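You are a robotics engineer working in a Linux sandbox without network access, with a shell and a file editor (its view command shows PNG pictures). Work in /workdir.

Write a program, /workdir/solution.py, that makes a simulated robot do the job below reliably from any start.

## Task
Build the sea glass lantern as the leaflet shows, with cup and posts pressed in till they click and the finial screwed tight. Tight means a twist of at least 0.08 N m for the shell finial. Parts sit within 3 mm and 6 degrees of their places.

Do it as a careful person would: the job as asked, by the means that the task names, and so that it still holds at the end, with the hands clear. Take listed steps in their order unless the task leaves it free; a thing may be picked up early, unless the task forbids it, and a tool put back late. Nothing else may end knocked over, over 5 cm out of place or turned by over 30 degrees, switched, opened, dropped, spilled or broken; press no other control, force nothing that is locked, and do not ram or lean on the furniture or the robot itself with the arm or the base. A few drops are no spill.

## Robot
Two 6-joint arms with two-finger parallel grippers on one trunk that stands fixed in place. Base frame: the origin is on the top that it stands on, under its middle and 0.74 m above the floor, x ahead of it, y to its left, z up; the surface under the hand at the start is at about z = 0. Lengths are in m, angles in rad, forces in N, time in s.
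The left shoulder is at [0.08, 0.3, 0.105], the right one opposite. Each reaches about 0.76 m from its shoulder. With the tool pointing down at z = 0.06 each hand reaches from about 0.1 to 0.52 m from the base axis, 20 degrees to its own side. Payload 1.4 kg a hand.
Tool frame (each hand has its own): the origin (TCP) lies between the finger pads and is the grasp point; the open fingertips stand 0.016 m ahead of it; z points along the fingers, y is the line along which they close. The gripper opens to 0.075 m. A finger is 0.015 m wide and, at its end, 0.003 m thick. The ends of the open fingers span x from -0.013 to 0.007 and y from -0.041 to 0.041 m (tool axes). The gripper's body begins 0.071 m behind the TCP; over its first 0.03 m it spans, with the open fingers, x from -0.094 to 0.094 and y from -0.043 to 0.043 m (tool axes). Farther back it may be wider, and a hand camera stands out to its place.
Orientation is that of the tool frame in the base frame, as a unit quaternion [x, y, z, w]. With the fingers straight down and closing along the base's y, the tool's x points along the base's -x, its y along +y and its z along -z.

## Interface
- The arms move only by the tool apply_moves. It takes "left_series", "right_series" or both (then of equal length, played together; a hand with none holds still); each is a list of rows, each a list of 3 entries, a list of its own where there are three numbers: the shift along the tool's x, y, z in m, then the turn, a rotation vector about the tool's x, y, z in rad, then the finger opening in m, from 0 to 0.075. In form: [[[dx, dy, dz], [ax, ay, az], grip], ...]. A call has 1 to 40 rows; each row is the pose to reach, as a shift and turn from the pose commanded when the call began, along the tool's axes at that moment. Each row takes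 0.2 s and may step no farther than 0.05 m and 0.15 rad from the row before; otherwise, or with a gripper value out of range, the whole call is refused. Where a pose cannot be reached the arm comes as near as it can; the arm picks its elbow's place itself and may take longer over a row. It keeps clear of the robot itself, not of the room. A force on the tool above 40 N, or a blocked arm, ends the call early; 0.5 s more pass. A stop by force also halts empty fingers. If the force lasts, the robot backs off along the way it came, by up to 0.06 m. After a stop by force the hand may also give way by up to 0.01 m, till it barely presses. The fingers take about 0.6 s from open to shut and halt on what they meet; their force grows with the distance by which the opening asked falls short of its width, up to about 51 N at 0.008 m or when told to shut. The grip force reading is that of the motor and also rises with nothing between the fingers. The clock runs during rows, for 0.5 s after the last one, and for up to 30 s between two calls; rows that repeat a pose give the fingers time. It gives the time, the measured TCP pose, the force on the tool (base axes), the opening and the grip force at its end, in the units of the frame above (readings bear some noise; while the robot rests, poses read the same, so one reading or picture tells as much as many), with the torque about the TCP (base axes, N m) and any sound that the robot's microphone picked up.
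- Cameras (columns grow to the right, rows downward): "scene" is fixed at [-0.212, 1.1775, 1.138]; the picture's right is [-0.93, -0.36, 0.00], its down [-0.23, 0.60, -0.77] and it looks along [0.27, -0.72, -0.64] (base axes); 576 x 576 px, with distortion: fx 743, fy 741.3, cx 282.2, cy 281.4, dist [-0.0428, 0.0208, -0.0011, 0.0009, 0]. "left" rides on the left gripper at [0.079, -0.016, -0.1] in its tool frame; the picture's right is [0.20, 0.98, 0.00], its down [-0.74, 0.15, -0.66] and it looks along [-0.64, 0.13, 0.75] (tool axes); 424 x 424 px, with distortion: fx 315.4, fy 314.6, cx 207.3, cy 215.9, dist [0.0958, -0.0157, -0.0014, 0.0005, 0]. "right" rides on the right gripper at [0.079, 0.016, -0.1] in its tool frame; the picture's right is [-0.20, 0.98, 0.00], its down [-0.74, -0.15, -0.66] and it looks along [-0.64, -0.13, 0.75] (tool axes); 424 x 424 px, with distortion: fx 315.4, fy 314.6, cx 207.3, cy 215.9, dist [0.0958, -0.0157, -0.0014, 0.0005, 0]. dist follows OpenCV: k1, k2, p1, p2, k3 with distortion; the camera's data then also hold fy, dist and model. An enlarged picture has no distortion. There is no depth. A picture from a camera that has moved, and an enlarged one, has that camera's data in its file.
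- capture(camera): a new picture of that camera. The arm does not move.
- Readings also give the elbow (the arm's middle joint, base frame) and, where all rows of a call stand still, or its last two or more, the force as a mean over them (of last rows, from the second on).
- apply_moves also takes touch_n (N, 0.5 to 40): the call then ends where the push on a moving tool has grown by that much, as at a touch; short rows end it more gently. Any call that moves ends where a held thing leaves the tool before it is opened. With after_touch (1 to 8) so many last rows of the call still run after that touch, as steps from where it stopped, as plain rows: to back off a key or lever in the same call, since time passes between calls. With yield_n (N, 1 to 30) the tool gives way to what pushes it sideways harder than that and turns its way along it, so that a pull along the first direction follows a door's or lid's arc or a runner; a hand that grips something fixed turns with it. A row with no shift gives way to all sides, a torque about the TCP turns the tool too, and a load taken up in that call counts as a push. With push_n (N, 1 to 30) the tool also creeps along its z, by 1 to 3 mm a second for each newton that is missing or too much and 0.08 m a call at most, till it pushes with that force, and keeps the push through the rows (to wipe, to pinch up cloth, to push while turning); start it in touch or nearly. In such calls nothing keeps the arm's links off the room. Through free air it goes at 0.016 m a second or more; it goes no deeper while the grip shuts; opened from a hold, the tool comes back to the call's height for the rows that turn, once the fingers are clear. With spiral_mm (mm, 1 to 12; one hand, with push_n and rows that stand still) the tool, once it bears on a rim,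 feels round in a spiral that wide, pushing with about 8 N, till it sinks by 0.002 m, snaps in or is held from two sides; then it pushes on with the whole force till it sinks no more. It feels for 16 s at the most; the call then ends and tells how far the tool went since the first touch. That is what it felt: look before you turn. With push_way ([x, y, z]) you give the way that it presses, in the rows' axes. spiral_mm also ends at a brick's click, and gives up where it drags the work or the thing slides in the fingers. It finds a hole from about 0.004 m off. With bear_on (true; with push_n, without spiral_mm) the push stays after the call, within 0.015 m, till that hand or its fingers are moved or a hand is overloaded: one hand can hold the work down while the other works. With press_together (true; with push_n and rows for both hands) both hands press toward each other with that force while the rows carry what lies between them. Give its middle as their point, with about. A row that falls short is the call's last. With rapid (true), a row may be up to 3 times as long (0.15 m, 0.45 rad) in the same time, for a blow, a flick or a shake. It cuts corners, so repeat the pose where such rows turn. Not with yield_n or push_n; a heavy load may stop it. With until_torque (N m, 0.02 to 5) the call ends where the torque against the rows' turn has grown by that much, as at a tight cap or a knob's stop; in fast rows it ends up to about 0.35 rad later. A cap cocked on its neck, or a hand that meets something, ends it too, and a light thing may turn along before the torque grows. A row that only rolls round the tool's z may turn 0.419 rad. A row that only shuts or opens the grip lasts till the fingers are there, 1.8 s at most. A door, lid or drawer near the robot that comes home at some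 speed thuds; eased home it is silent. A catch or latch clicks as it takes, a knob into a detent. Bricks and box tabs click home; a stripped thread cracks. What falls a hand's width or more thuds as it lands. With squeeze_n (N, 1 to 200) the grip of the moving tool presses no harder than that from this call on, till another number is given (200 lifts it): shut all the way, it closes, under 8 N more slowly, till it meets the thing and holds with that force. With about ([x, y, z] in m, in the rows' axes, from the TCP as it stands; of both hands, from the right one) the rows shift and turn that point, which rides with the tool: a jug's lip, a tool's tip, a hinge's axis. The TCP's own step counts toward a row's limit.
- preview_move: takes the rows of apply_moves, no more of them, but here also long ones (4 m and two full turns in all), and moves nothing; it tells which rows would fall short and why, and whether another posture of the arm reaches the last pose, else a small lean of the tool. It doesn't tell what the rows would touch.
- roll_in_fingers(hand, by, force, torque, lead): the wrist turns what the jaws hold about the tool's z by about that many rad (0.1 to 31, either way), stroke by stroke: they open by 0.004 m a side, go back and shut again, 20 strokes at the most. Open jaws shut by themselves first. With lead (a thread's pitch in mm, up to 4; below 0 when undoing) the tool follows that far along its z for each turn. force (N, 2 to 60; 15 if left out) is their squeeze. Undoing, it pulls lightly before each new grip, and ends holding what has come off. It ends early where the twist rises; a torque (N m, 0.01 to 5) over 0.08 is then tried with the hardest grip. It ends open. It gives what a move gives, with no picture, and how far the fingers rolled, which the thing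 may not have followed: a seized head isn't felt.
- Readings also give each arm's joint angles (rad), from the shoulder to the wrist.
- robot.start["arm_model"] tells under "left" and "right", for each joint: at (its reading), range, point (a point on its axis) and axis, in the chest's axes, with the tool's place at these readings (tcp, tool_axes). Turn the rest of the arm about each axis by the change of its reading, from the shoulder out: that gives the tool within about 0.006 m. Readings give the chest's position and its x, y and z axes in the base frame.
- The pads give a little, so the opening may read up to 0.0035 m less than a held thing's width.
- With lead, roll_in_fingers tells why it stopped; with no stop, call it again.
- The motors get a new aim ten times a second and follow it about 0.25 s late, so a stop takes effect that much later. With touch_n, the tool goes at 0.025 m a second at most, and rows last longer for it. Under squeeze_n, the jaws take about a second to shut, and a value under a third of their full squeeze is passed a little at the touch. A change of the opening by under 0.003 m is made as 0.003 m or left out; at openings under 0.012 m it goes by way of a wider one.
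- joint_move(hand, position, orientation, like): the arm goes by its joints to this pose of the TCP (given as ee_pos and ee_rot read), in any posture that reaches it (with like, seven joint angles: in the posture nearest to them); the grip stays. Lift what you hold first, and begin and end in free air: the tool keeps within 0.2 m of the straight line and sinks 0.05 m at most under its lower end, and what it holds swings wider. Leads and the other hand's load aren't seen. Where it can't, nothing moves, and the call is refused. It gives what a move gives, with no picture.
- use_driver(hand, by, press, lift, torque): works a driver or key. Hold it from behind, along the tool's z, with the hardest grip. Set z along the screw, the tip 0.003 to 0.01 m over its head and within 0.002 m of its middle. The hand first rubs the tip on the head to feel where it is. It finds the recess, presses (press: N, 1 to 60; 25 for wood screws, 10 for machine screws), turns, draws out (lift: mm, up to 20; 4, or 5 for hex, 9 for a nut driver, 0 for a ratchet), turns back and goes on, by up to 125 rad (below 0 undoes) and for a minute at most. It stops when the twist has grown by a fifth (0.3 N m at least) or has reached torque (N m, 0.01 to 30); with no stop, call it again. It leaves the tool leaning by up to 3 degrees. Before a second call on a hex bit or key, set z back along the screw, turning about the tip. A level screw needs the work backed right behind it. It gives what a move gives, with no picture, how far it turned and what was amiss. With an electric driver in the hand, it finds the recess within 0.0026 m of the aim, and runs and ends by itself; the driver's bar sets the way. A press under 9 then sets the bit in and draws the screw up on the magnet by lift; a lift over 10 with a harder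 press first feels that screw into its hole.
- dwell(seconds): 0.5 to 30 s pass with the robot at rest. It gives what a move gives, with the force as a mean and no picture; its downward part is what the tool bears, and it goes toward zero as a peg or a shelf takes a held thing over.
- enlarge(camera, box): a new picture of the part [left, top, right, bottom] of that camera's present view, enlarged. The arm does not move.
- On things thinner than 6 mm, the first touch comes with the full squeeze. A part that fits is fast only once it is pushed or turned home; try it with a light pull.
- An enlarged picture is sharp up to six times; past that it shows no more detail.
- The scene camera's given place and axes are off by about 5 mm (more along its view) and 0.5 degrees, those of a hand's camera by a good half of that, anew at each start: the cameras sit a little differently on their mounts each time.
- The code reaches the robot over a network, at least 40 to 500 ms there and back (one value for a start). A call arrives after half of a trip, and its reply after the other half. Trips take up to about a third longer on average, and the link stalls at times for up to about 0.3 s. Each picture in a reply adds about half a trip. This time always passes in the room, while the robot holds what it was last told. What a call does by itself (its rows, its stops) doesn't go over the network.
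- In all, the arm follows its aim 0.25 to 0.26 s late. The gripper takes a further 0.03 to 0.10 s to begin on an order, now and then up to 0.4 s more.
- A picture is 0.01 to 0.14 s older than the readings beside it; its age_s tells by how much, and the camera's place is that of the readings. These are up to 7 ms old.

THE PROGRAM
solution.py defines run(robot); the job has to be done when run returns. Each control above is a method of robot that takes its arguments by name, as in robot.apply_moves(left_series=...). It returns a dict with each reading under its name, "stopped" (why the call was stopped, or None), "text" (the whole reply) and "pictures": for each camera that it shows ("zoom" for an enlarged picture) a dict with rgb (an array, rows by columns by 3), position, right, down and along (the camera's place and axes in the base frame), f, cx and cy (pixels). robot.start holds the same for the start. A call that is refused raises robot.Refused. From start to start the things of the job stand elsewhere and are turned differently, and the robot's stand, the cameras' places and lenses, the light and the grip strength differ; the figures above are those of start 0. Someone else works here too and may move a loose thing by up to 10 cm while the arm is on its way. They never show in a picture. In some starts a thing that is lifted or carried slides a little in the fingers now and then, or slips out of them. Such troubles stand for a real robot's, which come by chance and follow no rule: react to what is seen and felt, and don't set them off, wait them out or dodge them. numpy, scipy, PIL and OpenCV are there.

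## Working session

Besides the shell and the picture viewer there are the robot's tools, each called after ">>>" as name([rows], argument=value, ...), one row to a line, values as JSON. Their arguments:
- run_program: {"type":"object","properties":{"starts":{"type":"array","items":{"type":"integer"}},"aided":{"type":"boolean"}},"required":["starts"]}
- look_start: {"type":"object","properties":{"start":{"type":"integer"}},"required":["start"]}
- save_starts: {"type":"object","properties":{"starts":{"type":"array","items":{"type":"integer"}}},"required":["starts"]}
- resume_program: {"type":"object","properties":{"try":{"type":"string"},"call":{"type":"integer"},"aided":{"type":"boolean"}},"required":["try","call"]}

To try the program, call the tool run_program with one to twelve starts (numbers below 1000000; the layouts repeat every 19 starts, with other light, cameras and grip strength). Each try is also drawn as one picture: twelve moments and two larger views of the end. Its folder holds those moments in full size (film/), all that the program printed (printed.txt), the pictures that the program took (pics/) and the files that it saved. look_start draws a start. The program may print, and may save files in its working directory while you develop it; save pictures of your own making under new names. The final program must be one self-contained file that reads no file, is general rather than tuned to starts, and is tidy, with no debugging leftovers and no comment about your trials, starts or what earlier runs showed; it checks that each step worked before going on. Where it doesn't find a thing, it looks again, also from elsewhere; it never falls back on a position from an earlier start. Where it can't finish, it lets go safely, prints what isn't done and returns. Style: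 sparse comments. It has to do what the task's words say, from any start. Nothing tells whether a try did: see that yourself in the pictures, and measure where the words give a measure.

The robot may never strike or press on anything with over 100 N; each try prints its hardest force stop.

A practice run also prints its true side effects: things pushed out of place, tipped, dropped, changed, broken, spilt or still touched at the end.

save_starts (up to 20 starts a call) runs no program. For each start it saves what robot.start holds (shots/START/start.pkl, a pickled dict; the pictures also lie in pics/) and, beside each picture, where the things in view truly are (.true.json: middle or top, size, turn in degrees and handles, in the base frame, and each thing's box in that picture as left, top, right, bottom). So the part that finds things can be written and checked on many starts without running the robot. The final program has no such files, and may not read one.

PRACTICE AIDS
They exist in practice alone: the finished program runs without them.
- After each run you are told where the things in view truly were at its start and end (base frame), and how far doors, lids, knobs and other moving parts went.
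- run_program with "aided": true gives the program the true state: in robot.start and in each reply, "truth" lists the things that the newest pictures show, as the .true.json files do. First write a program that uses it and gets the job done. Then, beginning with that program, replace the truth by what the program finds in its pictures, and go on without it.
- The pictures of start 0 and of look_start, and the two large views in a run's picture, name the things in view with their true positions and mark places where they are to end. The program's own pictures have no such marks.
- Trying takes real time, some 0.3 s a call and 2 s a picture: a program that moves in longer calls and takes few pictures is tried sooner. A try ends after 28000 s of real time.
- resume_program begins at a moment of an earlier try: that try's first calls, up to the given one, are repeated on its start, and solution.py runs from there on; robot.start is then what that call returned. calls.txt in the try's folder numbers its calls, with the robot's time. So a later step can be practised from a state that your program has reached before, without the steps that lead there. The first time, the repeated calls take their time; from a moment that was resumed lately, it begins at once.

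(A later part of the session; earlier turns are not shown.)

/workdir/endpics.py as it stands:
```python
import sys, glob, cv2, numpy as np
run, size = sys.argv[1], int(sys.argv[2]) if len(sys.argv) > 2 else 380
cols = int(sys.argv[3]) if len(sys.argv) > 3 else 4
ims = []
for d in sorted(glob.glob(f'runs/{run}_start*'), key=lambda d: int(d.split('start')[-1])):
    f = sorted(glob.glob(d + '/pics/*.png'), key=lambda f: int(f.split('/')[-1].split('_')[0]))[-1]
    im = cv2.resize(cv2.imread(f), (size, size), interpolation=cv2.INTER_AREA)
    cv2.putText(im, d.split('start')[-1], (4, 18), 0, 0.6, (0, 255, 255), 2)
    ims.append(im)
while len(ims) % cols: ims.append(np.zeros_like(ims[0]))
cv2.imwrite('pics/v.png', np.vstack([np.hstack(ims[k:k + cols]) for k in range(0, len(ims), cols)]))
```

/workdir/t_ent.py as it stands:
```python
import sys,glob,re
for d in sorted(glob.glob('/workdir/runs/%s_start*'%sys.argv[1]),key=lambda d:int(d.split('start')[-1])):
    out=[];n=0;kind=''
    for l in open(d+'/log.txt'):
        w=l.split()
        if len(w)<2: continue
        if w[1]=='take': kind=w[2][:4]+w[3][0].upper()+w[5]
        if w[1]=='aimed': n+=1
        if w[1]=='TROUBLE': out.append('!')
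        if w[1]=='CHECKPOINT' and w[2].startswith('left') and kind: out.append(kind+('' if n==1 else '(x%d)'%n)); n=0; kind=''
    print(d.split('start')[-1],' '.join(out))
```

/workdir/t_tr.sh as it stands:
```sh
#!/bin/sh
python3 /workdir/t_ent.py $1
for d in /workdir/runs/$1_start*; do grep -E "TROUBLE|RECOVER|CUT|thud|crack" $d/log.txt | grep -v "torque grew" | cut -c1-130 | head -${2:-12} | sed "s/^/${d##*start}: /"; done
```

```bash
cd /workdir && sh t_tr.sh 040 | cut -c1-260 | head -60; grep -h "inspect" runs/040*/log.txt; python3 endpics.py 040 420 3
```

```text
113 cupL0 candL5 postL15 postL10(x2) postL15(x2) postL20 paneR31 paneR46 paneR31 paneR46 framL20 roofR35 finiR30(x2)
114 cupR10 candL5 postL15 postL15 postL20 postL20 paneR31 paneR36 paneR31 paneR41 framL20 roofR35 finiR30
115 cupR0 candR5 postL20 postL25 postL25 postL55(x2) paneR26 paneR36 paneR26 paneR31 framL30 roofR30 finiR20
116 cupR0 candR5 postL15 postL15 postL20 postL25 paneR36 paneR41 paneR36 paneR36 framL20 ! roofL30 finiR15
117 cupL0 candL5 postL15 postL15 postL15 postL15 paneR31 paneR31 paneR31 paneR36 framL20 roofL25 finiR10
118 ! cupR0 candL10 postL15 postL15 postL20 postL25 paneR36 paneR46 paneR26 paneR31 framL20 roofR30 finiR25(x2)
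116:  783 TROUBLE no arm can take the roof to its place
118:  146    call 41 right CUT stopped in row 7 (right hand): the held thing left the tool; the commanded pose is now the measured one 
118:  146 TROUBLE the cup was not where it should be
118:  146 RECOVER cup right [ 0.32 -0.04  0.07]
```

View /workdir/pics/v.png

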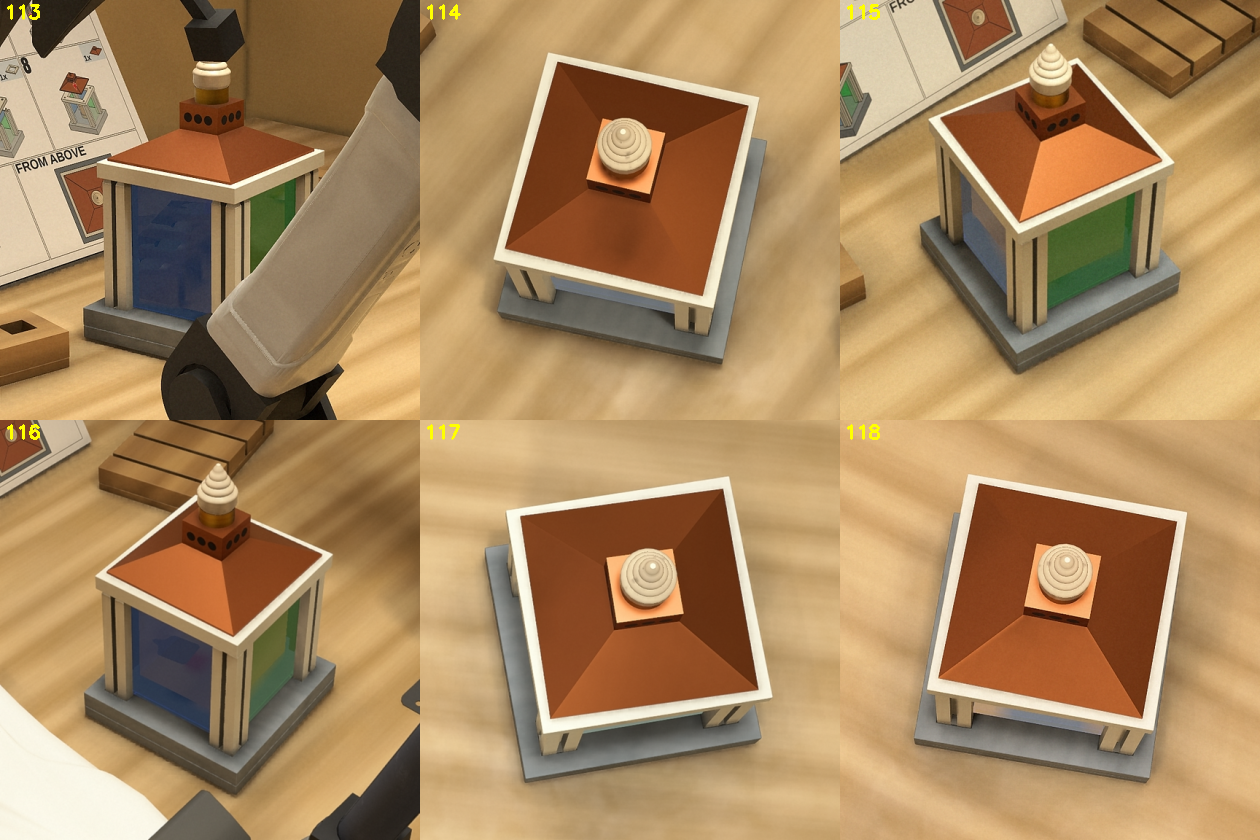

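```bash
cd /workdir && awk '$1>=745 && $1<=850' runs/040_start116/log.txt | cut -c1-220 | head -70
```

```text
 745    down to 0.0 [-0.13 -0.24  1.28 -4.96  1.56  1.26] [0.7, -4.8, 2.7]
 747    seated [ 0.7  -0.2   0.44 -6.31 -2.31  2.82] [-0.1, -6.3, 7.5]
 751    see 152 left base 0.98 n605 s1 OK
 751    see 152 left frame 0.99 n451 s0 OK
 753    see 153 scene base 0.97 n834 s4 OK
 753    see 153 scene frame 0.96 n282 s0 OK
 753    verify [ 0.6  -0.35  0.7   1.05 -0.28  0.78]
 753 CHECKPOINT left2 call 419
 753 relay roof [ 0.38 -0.14  0.  ] [0. 0. 1.]
 753 take roof right tilt 0 [ 0.51 -0.48  2.51  1.12  0.    1.18] 
 759    see 154 right roof 0.98 n364 s3 OK
 761    see 155 right roof 0.96 n378 s1 OK
 763    miss [ 0.01 -0.49 -0.39  6.42 -1.05 -2.51] gap 33.6 59.2
 776    see 156 right roof 0.97 n347 s1 OK
 783    see 157 right roof 0.97 n364 s0 OK
 783 TROUBLE no arm can take the roof to its place
 783 CHECKPOINT trouble434 call 434
 784 relay roof [ 0.38 -0.14  0.  ] [0. 0. 1.]
 784 take roof right tilt 5 [0.49 0.48 1.55 1.04 0.03 0.3 ] 
 787    see 158 right roof 0.92 n352 s4 OK
 788    see 159 right roof 0.96 n369 s1 OK
 792    miss [ 0.34  0.39  0.54 -1.72 -3.19  0.15] gap 33.6 58.5
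 801    see 160 right roof 0.94 n337 s0 OK
 808    see 161 right roof 0.95 n362 s1 OK
 808 take roof left tilt 30 [-0.9   0.87  0.92  0.93 -0.32 -0.6 ] 
 814    see 162 left roof 0.89 n284 s3 OK
 816    see 163 left roof 0.95 n269 s1 OK
 822    miss [ 0.73  0.32 -0.12  0.75 -1.23 -3.56] gap 33.6 59.1
 824    hover [-1.21  0.33  1.16  1.14 -0.14 -0.22] tilt 30 [0.38]
 829    see 164 left roof 0.94 n281 s1 OK
 829    sight left [None, True] [-1.43  3.69 17.56 39.38  4.02 -6.54] +-1.25
 830    see 165 scene base 0.97 n799 s1 OK
 831    see 165 scene roof 0.86 n247 s9 OK
 831    sight scene [True, True] [-2.73  3.3  17.96 28.26  2.6  -8.33] +-0.73
```

```bash
cd /workdir && cp -r src old/src_040 && python3 final.py solution.py && wc solution.py && grep -n -i "debug\|note(\|sketch\|checkpoint\|truth\|open(\|pickle\|start [0-9]\|trial" solution.py; sed -n 1,420p solution.py
```

```text
unused: []
unused in cost {'q'}
unused in cost {'q'}
undefined: []
2418 lines; longest 165 ; over 140: 15
  2418  14501 124222 solution.py
"""Builds the sea glass lantern with two arms, guided by models of its parts that are fitted to the pictures."""
import collections
import contextlib
import itertools
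import math

import cv2
import numpy as np
from scipy.sparse.csgraph import dijkstra
from scipy.spatial import ConvexHull, cKDTree
from scipy.spatial.transform import Rotation

HANDS = ('left', 'right')
UP = np.array([0.0, 0.0, 1.0])


# ---------------------------------------------------------------- geometry

def unit(v):
    v = np.asarray(v, float)
    return v / np.maximum(np.linalg.norm(v, axis=-1, keepdims=True), 1e-12)


def turn(vector):
    return cv2.Rodrigues(np.asarray(vector, float))[0]


def turn_vector(R):
    return Rotation.from_matrix(R).as_rotvec()


def axis_turn(axis, angle):
    angle = np.asarray(angle, float)
    R = np.zeros(angle.shape + (3, 3))
    i, j = (axis + 1) % 3, (axis + 2) % 3
    R[..., axis, axis] = 1
    R[..., i, i] = R[..., j, j] = np.cos(angle)
    R[..., j, i] = np.sin(angle)
    R[..., i, j] = -np.sin(angle)
    return R


def pose(p=(0, 0, 0), R=None):
    p = np.asarray(p, float)
    R = np.eye(3) if R is None else R
    T = np.zeros(np.broadcast_shapes(p.shape[:-1], R.shape[:-2]) + (4, 4))
    T[..., :3, :3], T[..., :3, 3], T[..., 3, 3] = R, p, 1
    return T


def flat_pose(x, y, z=0.0, yaw=0.0):
    return pose((x, y, z), axis_turn(2, yaw))


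def inverse(T):
    R = np.swapaxes(T[..., :3, :3], -1, -2)
    return pose(-(R @ T[..., :3, 3:])[..., 0], R)


def apply(T, points):
    return np.asarray(points, float) @ np.swapaxes(T[..., :3, :3], -1, -2) + (T[:3, 3] if T.ndim == 2 else T[..., None, :3, 3])


def shifted(T, by):
    T = T.copy()
    T[..., :3, 3] += by
    return T


def nudged(T, step):
    """The pose T, shifted and turned about its own origin along the outer axes."""
    return pose(T[:3, 3] + step[:3], turn(step[3:]) @ T[:3, :3])


def difference(A, B):
    """The step that takes pose B to pose A."""
    return np.r_[A[:3, 3] - B[:3, 3], turn_vector(A[:3, :3] @ B[:3, :3].T)]


def yaw_of(T):
    return math.atan2(T[1, 0] - T[0, 1], T[0, 0] + T[1, 1])


def tilt_of(T):
    return math.acos(np.clip(T[2, 2], -1, 1))


def wrap(angle, period=2 * math.pi):
    return (angle + period / 2) % period - period / 2


def down_tool(heading, tilt):
    """Tool axes: fingers down and leaning by tilt toward the heading, closing across the heading."""
    return axis_turn(2, heading) @ axis_turn(1, -np.asarray(tilt, float)) @ DOWN


# ---------------------------------------------------------------- arms

DOWN = np.diag([-1.0, 1.0, -1.0])
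FOOT = {'left': np.array([0.06, 0.3, 0.0]), 'right': np.array([0.06, -0.3, 0.0])}
SHOULDER = np.array([0.02, 0.0, 0.105])
UPPER_ARM = np.array([0.0, 0.0, 0.264])
FOREARM = np.array([0.245, 0.0, 0.06])
WRIST = np.array([0.0, 0.0, -0.074])
WRIST_TO_TCP = np.array([0.044, 0.0, 0.1663])
JOINT_LOW = np.array([-2.58, -1.535, 0.035, -1.535, -1.535, -2.059])
JOINT_HIGH = np.array([2.58, 2.059, 3.054, 1.535, 1.535, 2.059])
LIMIT_ROOM = 0.03
LINK_MASSES = ((1, 1, 1.2, (0, 0, 0.158)), (2, 2, 0.9, (0.122, 0, 0.03)), (3, 3, 0.45, (0.05, 0, -0.05)),
               (5, 5, 0.9, (-0.044, 0, -0.1)))


def links(q):
    """Frames of the turret, upper arm, forearm, wrist, hand and tool, from the arm's foot."""
    q = np.asarray(q, float)
    R0 = axis_turn(2, q[..., 0])
    R1 = R0 @ axis_turn(1, q[..., 1])
    R2 = R1 @ axis_turn(1, q[..., 2] - math.pi / 2)
    R3 = R2 @ axis_turn(1, q[..., 3] - math.pi / 2)
    R4 = R3 @ axis_turn(0, q[..., 4])
    R5 = R4 @ axis_turn(2, q[..., 5]) @ DOWN
    shoulder = R0 @ SHOULDER
    elbow = shoulder + R1 @ UPPER_ARM
    wrist = elbow + R2 @ FOREARM
    centre = wrist + R3 @ WRIST
    return [pose(R=R0), pose(shoulder, R1), pose(elbow, R2), pose(wrist, R3), pose(centre, R4), pose(centre + R5 @ WRIST_TO_TCP, R5)]


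def joint_lines(frames):
    """A point on each joint's axis, and the axis."""
    which = ((0, 2), (1, 1), (2, 1), (3, 1), (4, 0), (4, 2))
    return (np.stack([frames[k][..., :3, 3] for k, _ in which], -2),
            np.stack([frames[k][..., :3, axis] for k, axis in which], -2))


def gravity_load(q):
    """The torque that the arm's weight puts on each joint."""
    frames = links(q)
    points, axes = joint_lines(frames)
    load = np.zeros(np.shape(q))
    for link, last_joint, mass, middle in LINK_MASSES:
        lever = apply(frames[link], [middle]) - points
        load[..., :last_joint + 1] += (np.cross(lever, -9.81 * mass * UP) * axes).sum(-1)[..., :last_joint + 1]
    return load


class Arm:
    """An arm whose foot and joint angles differ from its readings by the given errors."""

    def __init__(self, hand, foot_error=(0,) * 6, offsets=0.0):
        self.hand, self.foot = hand, nudged(pose(FOOT[hand]), np.asarray(foot_error, float))
        self.offsets, self.low, self.high = offsets, JOINT_LOW + offsets, JOINT_HIGH + offsets

    def links(self, q):
        return [self.foot @ frame for frame in links(q)]

    def forward(self, q):
        return self.foot @ links(q)[-1]

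    def reach(self, T):
        """Joint angles for tool poses, and the room that is left to the nearest limit (below 0: out of reach)."""
        T = inverse(self.foot) @ T
        R = T[..., :3, :3]
        centre = T[..., :3, 3] - R @ WRIST_TO_TCP
        q0 = np.arctan2(centre[..., 1], centre[..., 0])
        M = axis_turn(2, -q0) @ R @ DOWN
        pitch = np.arctan2(M[..., 0, 2], M[..., 2, 2])
        q4 = np.arcsin(np.clip(-M[..., 1, 2], -1, 1))
        q5 = np.arctan2(M[..., 1, 0], M[..., 1, 1])
        radius = np.hypot(centre[..., 0], centre[..., 1])
        x = radius - SHOULDER[0] - WRIST[2] * np.sin(pitch)
        z = centre[..., 2] - SHOULDER[2] - WRIST[2] * np.cos(pitch)
        a, b = UPPER_ARM[2], np.linalg.norm(FOREARM)
        bend = np.arccos(np.clip((x * x + z * z - a * a - b * b) / (2 * a * b), -1, 1))
        q1 = np.arctan2(x, z) - np.arctan2(b * np.sin(bend), a + b * np.cos(bend))
        q2 = bend + math.atan2(FOREARM[2], FOREARM[0])
        q = np.stack([q0, q1, q2, wrap(pitch + math.pi - q1 - q2), q4, q5], -1)
        room = np.minimum(q - self.low, self.high - q).min(-1)
        return q, np.minimum(room, np.minimum(bend - 0.3, (radius - 0.07) * 10)) - LIMIT_ROOM

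    def solve(self, T):
        return self.reach(T)[0]

    def jacobian(self, q, point):
        points, axes = joint_lines(self.links(q))
        return np.c_[np.cross(axes, point - points), axes].T


AS_READ = {hand: Arm(hand) for hand in HANDS}


def joint_reading(reply, hand):
    return AS_READ[hand].solve(pose(reply[hand + '_ee_pos'], Rotation.from_quat(reply[hand + '_ee_rot']).as_matrix()))


# ---------------------------------------------------------------- shapes

class Solid:
    """A convex solid, given by its corners."""

    def __init__(self, *corners):
        self.corners = np.vstack(corners).astype(float)
        planes = ConvexHull(self.corners).equations
        self.planes = planes[np.unique(planes.round(5) + 0.0, axis=0, return_index=True)[1]]
        self.middle = (self.corners.min(0) + self.corners.max(0)) / 2
        self.radius = np.linalg.norm(self.corners - self.middle, axis=1).max()

    def distance(self, points):
        return (points @ self.planes[:, :3].T + self.planes[:, 3]).max(-1)

    def hides(self, points, eye, grow):
        """Which of the points the solid hides from the eye."""
        near = passes_near(points, eye, self.middle, self.radius + 2 * abs(grow))
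        if near.any():
            height = points[near] @ self.planes[:, :3].T + self.planes[:, 3] - grow
            slope = (eye - points[near]) @ self.planes[:, :3].T
            at = -height / np.where(np.abs(slope) < 1e-12, 1e-12, slope)
            enter = np.where(slope <= -1e-12, at, 0).max(1)
            leave = np.where(slope > -1e-12, at, 1).min(1)
            near[near] = np.maximum(enter, 0) < np.minimum(leave, 1)
        return near


def passes_near(points, eye, middle, radius):
    rays = eye - points
    along = np.clip(((middle - points) * rays).sum(-1) / (rays * rays).sum(-1), 0, 1)
    return np.linalg.norm(points + along[..., None] * rays - middle, axis=-1) < radius


def box(x, y, z):
    return Solid(list(itertools.product(x, y, z)))


def rectangle(half_x, half_y, z, x=0.0, y=0.0):
    return np.array([(x + a * half_x, y + b * half_y, z) for a, b in ((1, 1), (-1, 1), (-1, -1), (1, -1))])


def square(half, z, x=0.0, y=0.0):
    return rectangle(half, half, z, x, y)


def circle(radius, z, n=16):
    a = np.arange(n) * 2 * math.pi / n
    return np.c_[radius * np.cos(a), radius * np.sin(a), np.full(n, z)]


def turned(profile, n=24):
    return Solid(*[circle(r, z, n) for r, z in profile])


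def walls(profile):
    return [a + b for a, b in zip(profile, profile[1:])]


def loop(points):
    return list(zip(points, np.roll(points, -1, 0)))


def cage(*levels):
    """The edges of a stack of polygons."""
    return [e for level in levels for e in loop(level)] + [e for a, b in zip(levels, levels[1:]) for e in zip(a, b)]


def quarters(*points):
    return [np.vstack(points) @ axis_turn(2, k * math.pi / 2).T for k in range(4)]


def along_edges(edges, lengths, gap):
    """Evenly spread points on edges, and the edge of each."""
    counts = np.clip(np.round(lengths / gap), 1, 60).astype(int)
    edge = np.repeat(np.arange(len(edges)), counts)
    share = (np.arange(len(edge)) - np.repeat(np.cumsum(counts) - counts, counts) + 0.5) / counts[edge]
    return edges[edge, 0] + (edges[edge, 1] - edges[edge, 0]) * share[:, None], edge


class Shape:
    """Solids that hide, a hull that collides, and the edges that show in a picture."""

    def __init__(self, solids, edges=(), rings=(), cones=(), hull=None, period=math.pi / 2):
        self.solids, self.hull, self.cones, self.period = list(solids), list(hull or solids), list(cones), period
        ring_edges = [e for r, z in rings for e in loop(circle(r * 1.001, z, 36 if r > 0.005 else 12))]
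        self.edges = np.array(list(edges) + ring_edges).reshape(-1, 2, 3)
        self.corners = np.vstack([s.corners for s in self.hull])
        self.middle = (self.corners.min(0) + self.corners.max(0)) / 2
        self.radius = np.linalg.norm(self.corners - self.middle, axis=1).max()
        self.skin = self.spread_over_hull(300)

    def spread_over_hull(self, count):
        faces = np.vstack([s.corners[ConvexHull(s.corners).simplices] for s in self.hull])
        area = np.linalg.norm(np.cross(faces[:, 1] - faces[:, 0], faces[:, 2] - faces[:, 0]), axis=1)
        random = np.random.default_rng(0)
        chosen = faces[random.choice(len(faces), count, p=area / area.sum())]
        return (chosen * random.dirichlet(np.ones(3), count)[..., None]).sum(1)

    def edges_from(self, eye):
        """The edges, with the outlines that the round walls have from this eye."""
        outlines = []
        for r0, z0, r1, z1 in self.cones:
            cosine = (r0 + (r1 - r0) * (eye[2] - z0) / (z1 - z0)) / max(math.hypot(*eye[:2]), 1e-6)
            if abs(cosine) < 1:
                for a in math.atan2(eye[1], eye[0]) + np.array([-1, 1]) * math.acos(cosine):
                    outlines.append([(r * math.cos(a), r * math.sin(a), z) for r, z in ((r0, z0), (r1, z1))])
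        return np.vstack([self.edges, np.reshape(outlines, (-1, 2, 3))])

    def hides(self, points, eye, grow=-0.0002):
        hidden = passes_near(points, eye, self.middle, self.radius + 2 * abs(grow))
        if hidden.any():
            hidden[hidden] = np.any([solid.hides(points[hidden], eye, grow) for solid in self.solids], 0)
        return hidden

    def distance(self, points):
        return np.min([s.distance(points) for s in self.hull], 0)


# ---------------------------------------------------------------- the kit

BASE_TOP = 0.026
PITCH = 0.048
SOCKET = 0.0105
SOCKET_FLOOR = 0.012
POST_SHOULDER = 0.114
POST_LENGTH = 0.124
PANE_HALF = 0.0435
PANE_HEIGHT = 0.098
FRAME_HEIGHT = 0.012
ROOF_EAVE = 0.0095
ROOF_TOP = 0.0505
STUD_TIP = 0.0585
CUP_FLOOR = 0.011
CUP_HEIGHT = 0.024
WICK, WICK_RADIUS = np.linspace(0.051, 0.0535, 6)[:, None] * UP, 0.0008


def base_shape():
    pin = [(0.00375, BASE_TOP), (0.00375, 0.0318), (0.0026, 0.033)]
    solids = [box((-0.07, 0.07), (-0.07, 0.07), (0.002, SOCKET_FLOOR)), turned(pin, 12)]
    for strip in ((-0.07, -PITCH - SOCKET), (SOCKET - PITCH, PITCH - SOCKET), (PITCH + SOCKET, 0.07)):
        solids += [box(strip, (-0.07, 0.07), (0.002, BASE_TOP)), box((-0.07, 0.07), strip, (0.002, BASE_TOP))]
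    edges = cage(square(0.07, 0.002), square(0.07, BASE_TOP))
    for x, y, _ in square(PITCH, 0):
        edges += loop(square(SOCKET, BASE_TOP, x, y))
    return Shape(solids, edges, cones=walls(pin), hull=[box((-0.07, 0.07), (-0.07, 0.07), (0, BASE_TOP)), solids[1]])


def post_shape():
    pin = [(0.0029, 0.112), (0.0029, 0.121), (0.0012, POST_LENGTH)]
    middle = (0.00597, 0.00597)
    bars = quarters(square(0.00403, BASE_TOP - SOCKET_FLOOR, *middle), square(0.00403, 0.11, *middle), square(0.00262, POST_SHOULDER, *middle))
    foot = [square(0.01, 0), square(0.01, BASE_TOP - SOCKET_FLOOR)]
    edges = loop(foot[0]) + list(zip(*foot))
    for bar in bars:
        edges += list(zip(bar[[0, 1, 3]], bar[[4, 5, 7]])) + cage(bar[4:8], bar[8:])
    solids = [box((-0.004, 0.004), (-0.004, 0.004), (0, 0.112)), turned(pin, 12), Solid(*foot)] + [Solid(bar) for bar in bars]
    return Shape(solids, edges, cones=walls(pin), hull=[Solid(square(0.01, 0), square(0.01, POST_SHOULDER)), solids[1]])


def pane_shape():
    half = [(PANE_HALF - 0.003, 0), (PANE_HALF, 0.003), (PANE_HALF, PANE_HEIGHT - 0.003), (PANE_HALF - 0.003, PANE_HEIGHT)]
    faces = [np.array([(x, y, z) for x, z in half + [(-x, z) for x, z in half[::-1]]]) for y in (-0.0015, 0.0015)]
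    return Shape([Solid(*faces)], loop(faces[0]) + loop(faces[1]), period=math.pi)


def frame_shape():
    bars = quarters(list(itertools.product((0.0392, 0.061), (-0.061, 0.061), (0, FRAME_HEIGHT))))
    edges = [e for half in (0.0392, 0.061) for e in cage(square(half, 0), square(half, FRAME_HEIGHT))]
    for x, y, _ in square(PITCH, 0):
        edges += loop(square(0.00365, FRAME_HEIGHT, x, y))
    return Shape([Solid(bar) for bar in bars], edges)


def roof_shape():
    levels = [square(0.055, ROOF_EAVE), square(0.017, 0.0307), square(0.017, ROOF_TOP)]
    stud = [(0.0029, ROOF_TOP), (0.0029, STUD_TIP)]
    solids = [Solid(*levels[:2]), Solid(*levels[1:]), turned(stud, 12), Solid(square(0.037, 0), square(0.038, ROOF_EAVE))]
    return Shape(solids, cage(*levels), rings=stud, cones=walls(stud))


def cup_shape():
    outer, inner = circle(0.0235, 0, 18), circle(0.0223, 0, 18)
    wall = [(0.0235, 0.009), (0.0235, CUP_HEIGHT)]
    foot = turned([(0.0115, 0), (0.0115, 0.009)])
    solids = [foot, turned([wall[0], (0.0235, CUP_FLOOR)])]
    solids += [Solid([p + z * UP for p in (outer[k], outer[k - 1], inner[k], inner[k - 1]) for _, z in wall]) for k in range(18)]
    return Shape(solids, rings=wall + [(0.022, CUP_HEIGHT), (0.0115, 0), (0.004, 0)], cones=walls(wall), hull=[foot, turned(wall)], period=0)


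def candle_shape():
    wall = [(0.02, 0.0008), (0.02, 0.0492)]
    return Shape([turned(wall, 36)], rings=wall, cones=walls(wall), period=0)


def finial_shape():
    collar = [(0.0125, 0), (0.0125, 0.011)]
    shell = [(0.0124, 0.011), (0.0138, 0.0145), (0.0138, 0.0222), (0.0014, 0.044)]
    return Shape([turned(collar), turned(shell)], rings=collar + [(0.0041, 0), shell[2]], cones=walls(collar) + walls(shell), period=0)


def block_shape(half_x, half_y, height):
    levels = [rectangle(half_x, half_y, z) for z in (0, height)]
    return Shape([Solid(*levels)], cage(*levels), period=math.pi)


def leaflet_shape():
    sheet = np.array([(-0.0965, 0.209, 0.004), (-0.0965, -0.209, 0.004), (0.056, -0.209, 0.265), (0.056, 0.209, 0.265)])
    return Shape([Solid(sheet, rectangle(0.0965, 0.209, 0))], loop(sheet), period=2 * math.pi)


SHAPES = {'base': base_shape(), 'post': post_shape(), 'pane': pane_shape(), 'frame': frame_shape(), 'roof': roof_shape(),
          'cup': cup_shape(), 'candle': candle_shape(), 'finial': finial_shape(), 'leaflet': leaflet_shape(),
          'post block': block_shape(0.1, 0.03, 0.028), 'pane block': block_shape(0.085, 0.052, 0.026)}
KIT = ('leaflet', 'base', 'roof', 'pane block', 'post block', 'frame', 'candle', 'cup', 'finial')
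RACKS = {'post block': ('post', [flat_pose(x, 0, 0.008) for x in (-0.075, -0.025, 0.025, 0.075)]),
         'pane block': ('pane', [flat_pose(x, 0, 0.008, math.pi / 2) for x in (-0.06, -0.02, 0.02, 0.06)])}


# ---------------------------------------------------------------- the robot's own body

# Sections of a finger: z, back edge x, inner face y, outer face y.
FINGER_SECTIONS = np.array([(0.016, -0.006, 0.0, 0.003), (-0.005, -0.023, 0.0005, 0.007), (-0.038, -0.05, 0.002, 0.018),
                            (-0.058, -0.094, 0.003, 0.024)])
```

```bash
cd /workdir && grep -n "#" solution.py | grep -v -- "-----" | cut -c1-200; echo; awk 'length>140{print FILENAME":"NR": "length}' solution.py | tr '\n' ' '; echo; grep -n "print(" solution.py; tail -30 solution.py
```

```text
418:# Sections of a finger: z, back edge x, inner face y, outer face y.
456:# The controller will not let these balls on the right hand touch these rounded boxes (middle, half size, rounding).
497:# The errors of an arm: joint offsets, stray errors that change with posture, sag for each N m, and the place of its foot.
549:            # The readings are truest in the resting posture.
694:                # The corners of the joints' brackets stand out beyond the large balls.
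920:# Colours as log red/green, log blue/green and log green, beside those of the table's wood: middle and spread.
927:# For each kind its colours, the width and height of the patch that they make, and how far off its middle that may lie.
935:# The tilts in degrees at which things can lie, besides standing.
937:# The leaflet faces the robot, within this range.
1118:        # What has not been found yet may be anywhere.
1252:# Width between the fingers, opening on the way, squeeze, the lift that frees it, and the height over its seat where it enters.
1260:# These parts are pressed in by aiming this far below their seats.
1289:    # High up, the wrist turns freely only with the camera under the hand.
1632:        # A part may slide in the fingers, so it is lifted well clear of its slot.
1733:        # The closing fingers swing the light finial into line with them, so a tight spot may be reached askew.
1892:# For each kind, the part that bears it and its places on that part.
2092:        # Panes slide farthest in the fingers, so they are brought in higher where the arm allows it.
2113:                    # It is the grip that makes it bind: let go, it slides the rest of the way.
2142:            # A slanting hand cannot press hard; from its socket the part can be taken with a more upright one.
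2153:# Twice the twist that is asked for, since it is only reckoned from the motors.
2320:            # From straight above, a part and its empty seat look alike.

solution.py:348: 143 solution.py:384: 141 solution.py:606: 147 solution.py:867: 150 solution.py:945: 142 solution.py:1163: 153 solution.py:1238: 151 solution.py:1240: 165 solution.py:1408: 141 solution.py:1775: 145 solution.py:2001: 141 solution.py:2019: 145 solution.py:2233: 145 solution.py:2239: 142 solution.py:2293: 153 
2417:        print(f'Stopped, as {trouble}. Not done: {", ".join(left)}.')
        if part is None:
            self.screw(world.all('finial')[0])
            self.tight = True
        elif part.kind == 'finial':
            self.start_thread(part)
        else:
            self.seat(part)

    def build(self):
        self.survey()
        while not self.tight:
            self.persist(self.next_step)

    def finish(self):
        """Leave the hands empty and clear of the work."""
        for hand in HANDS:
                for body in self.world.children(hand):
                    self.let_go(body)
                self.park(hand)


def run(robot):
    builder = Builder(robot)
    try:
        builder.build()
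    except Exception as trouble:
        left = [str(part) for part in builder.unplaced()] + ['tightening the finial']
        print(f'Stopped, as {trouble}. Not done: {", ".join(left)}.')
    builder.finish()
```

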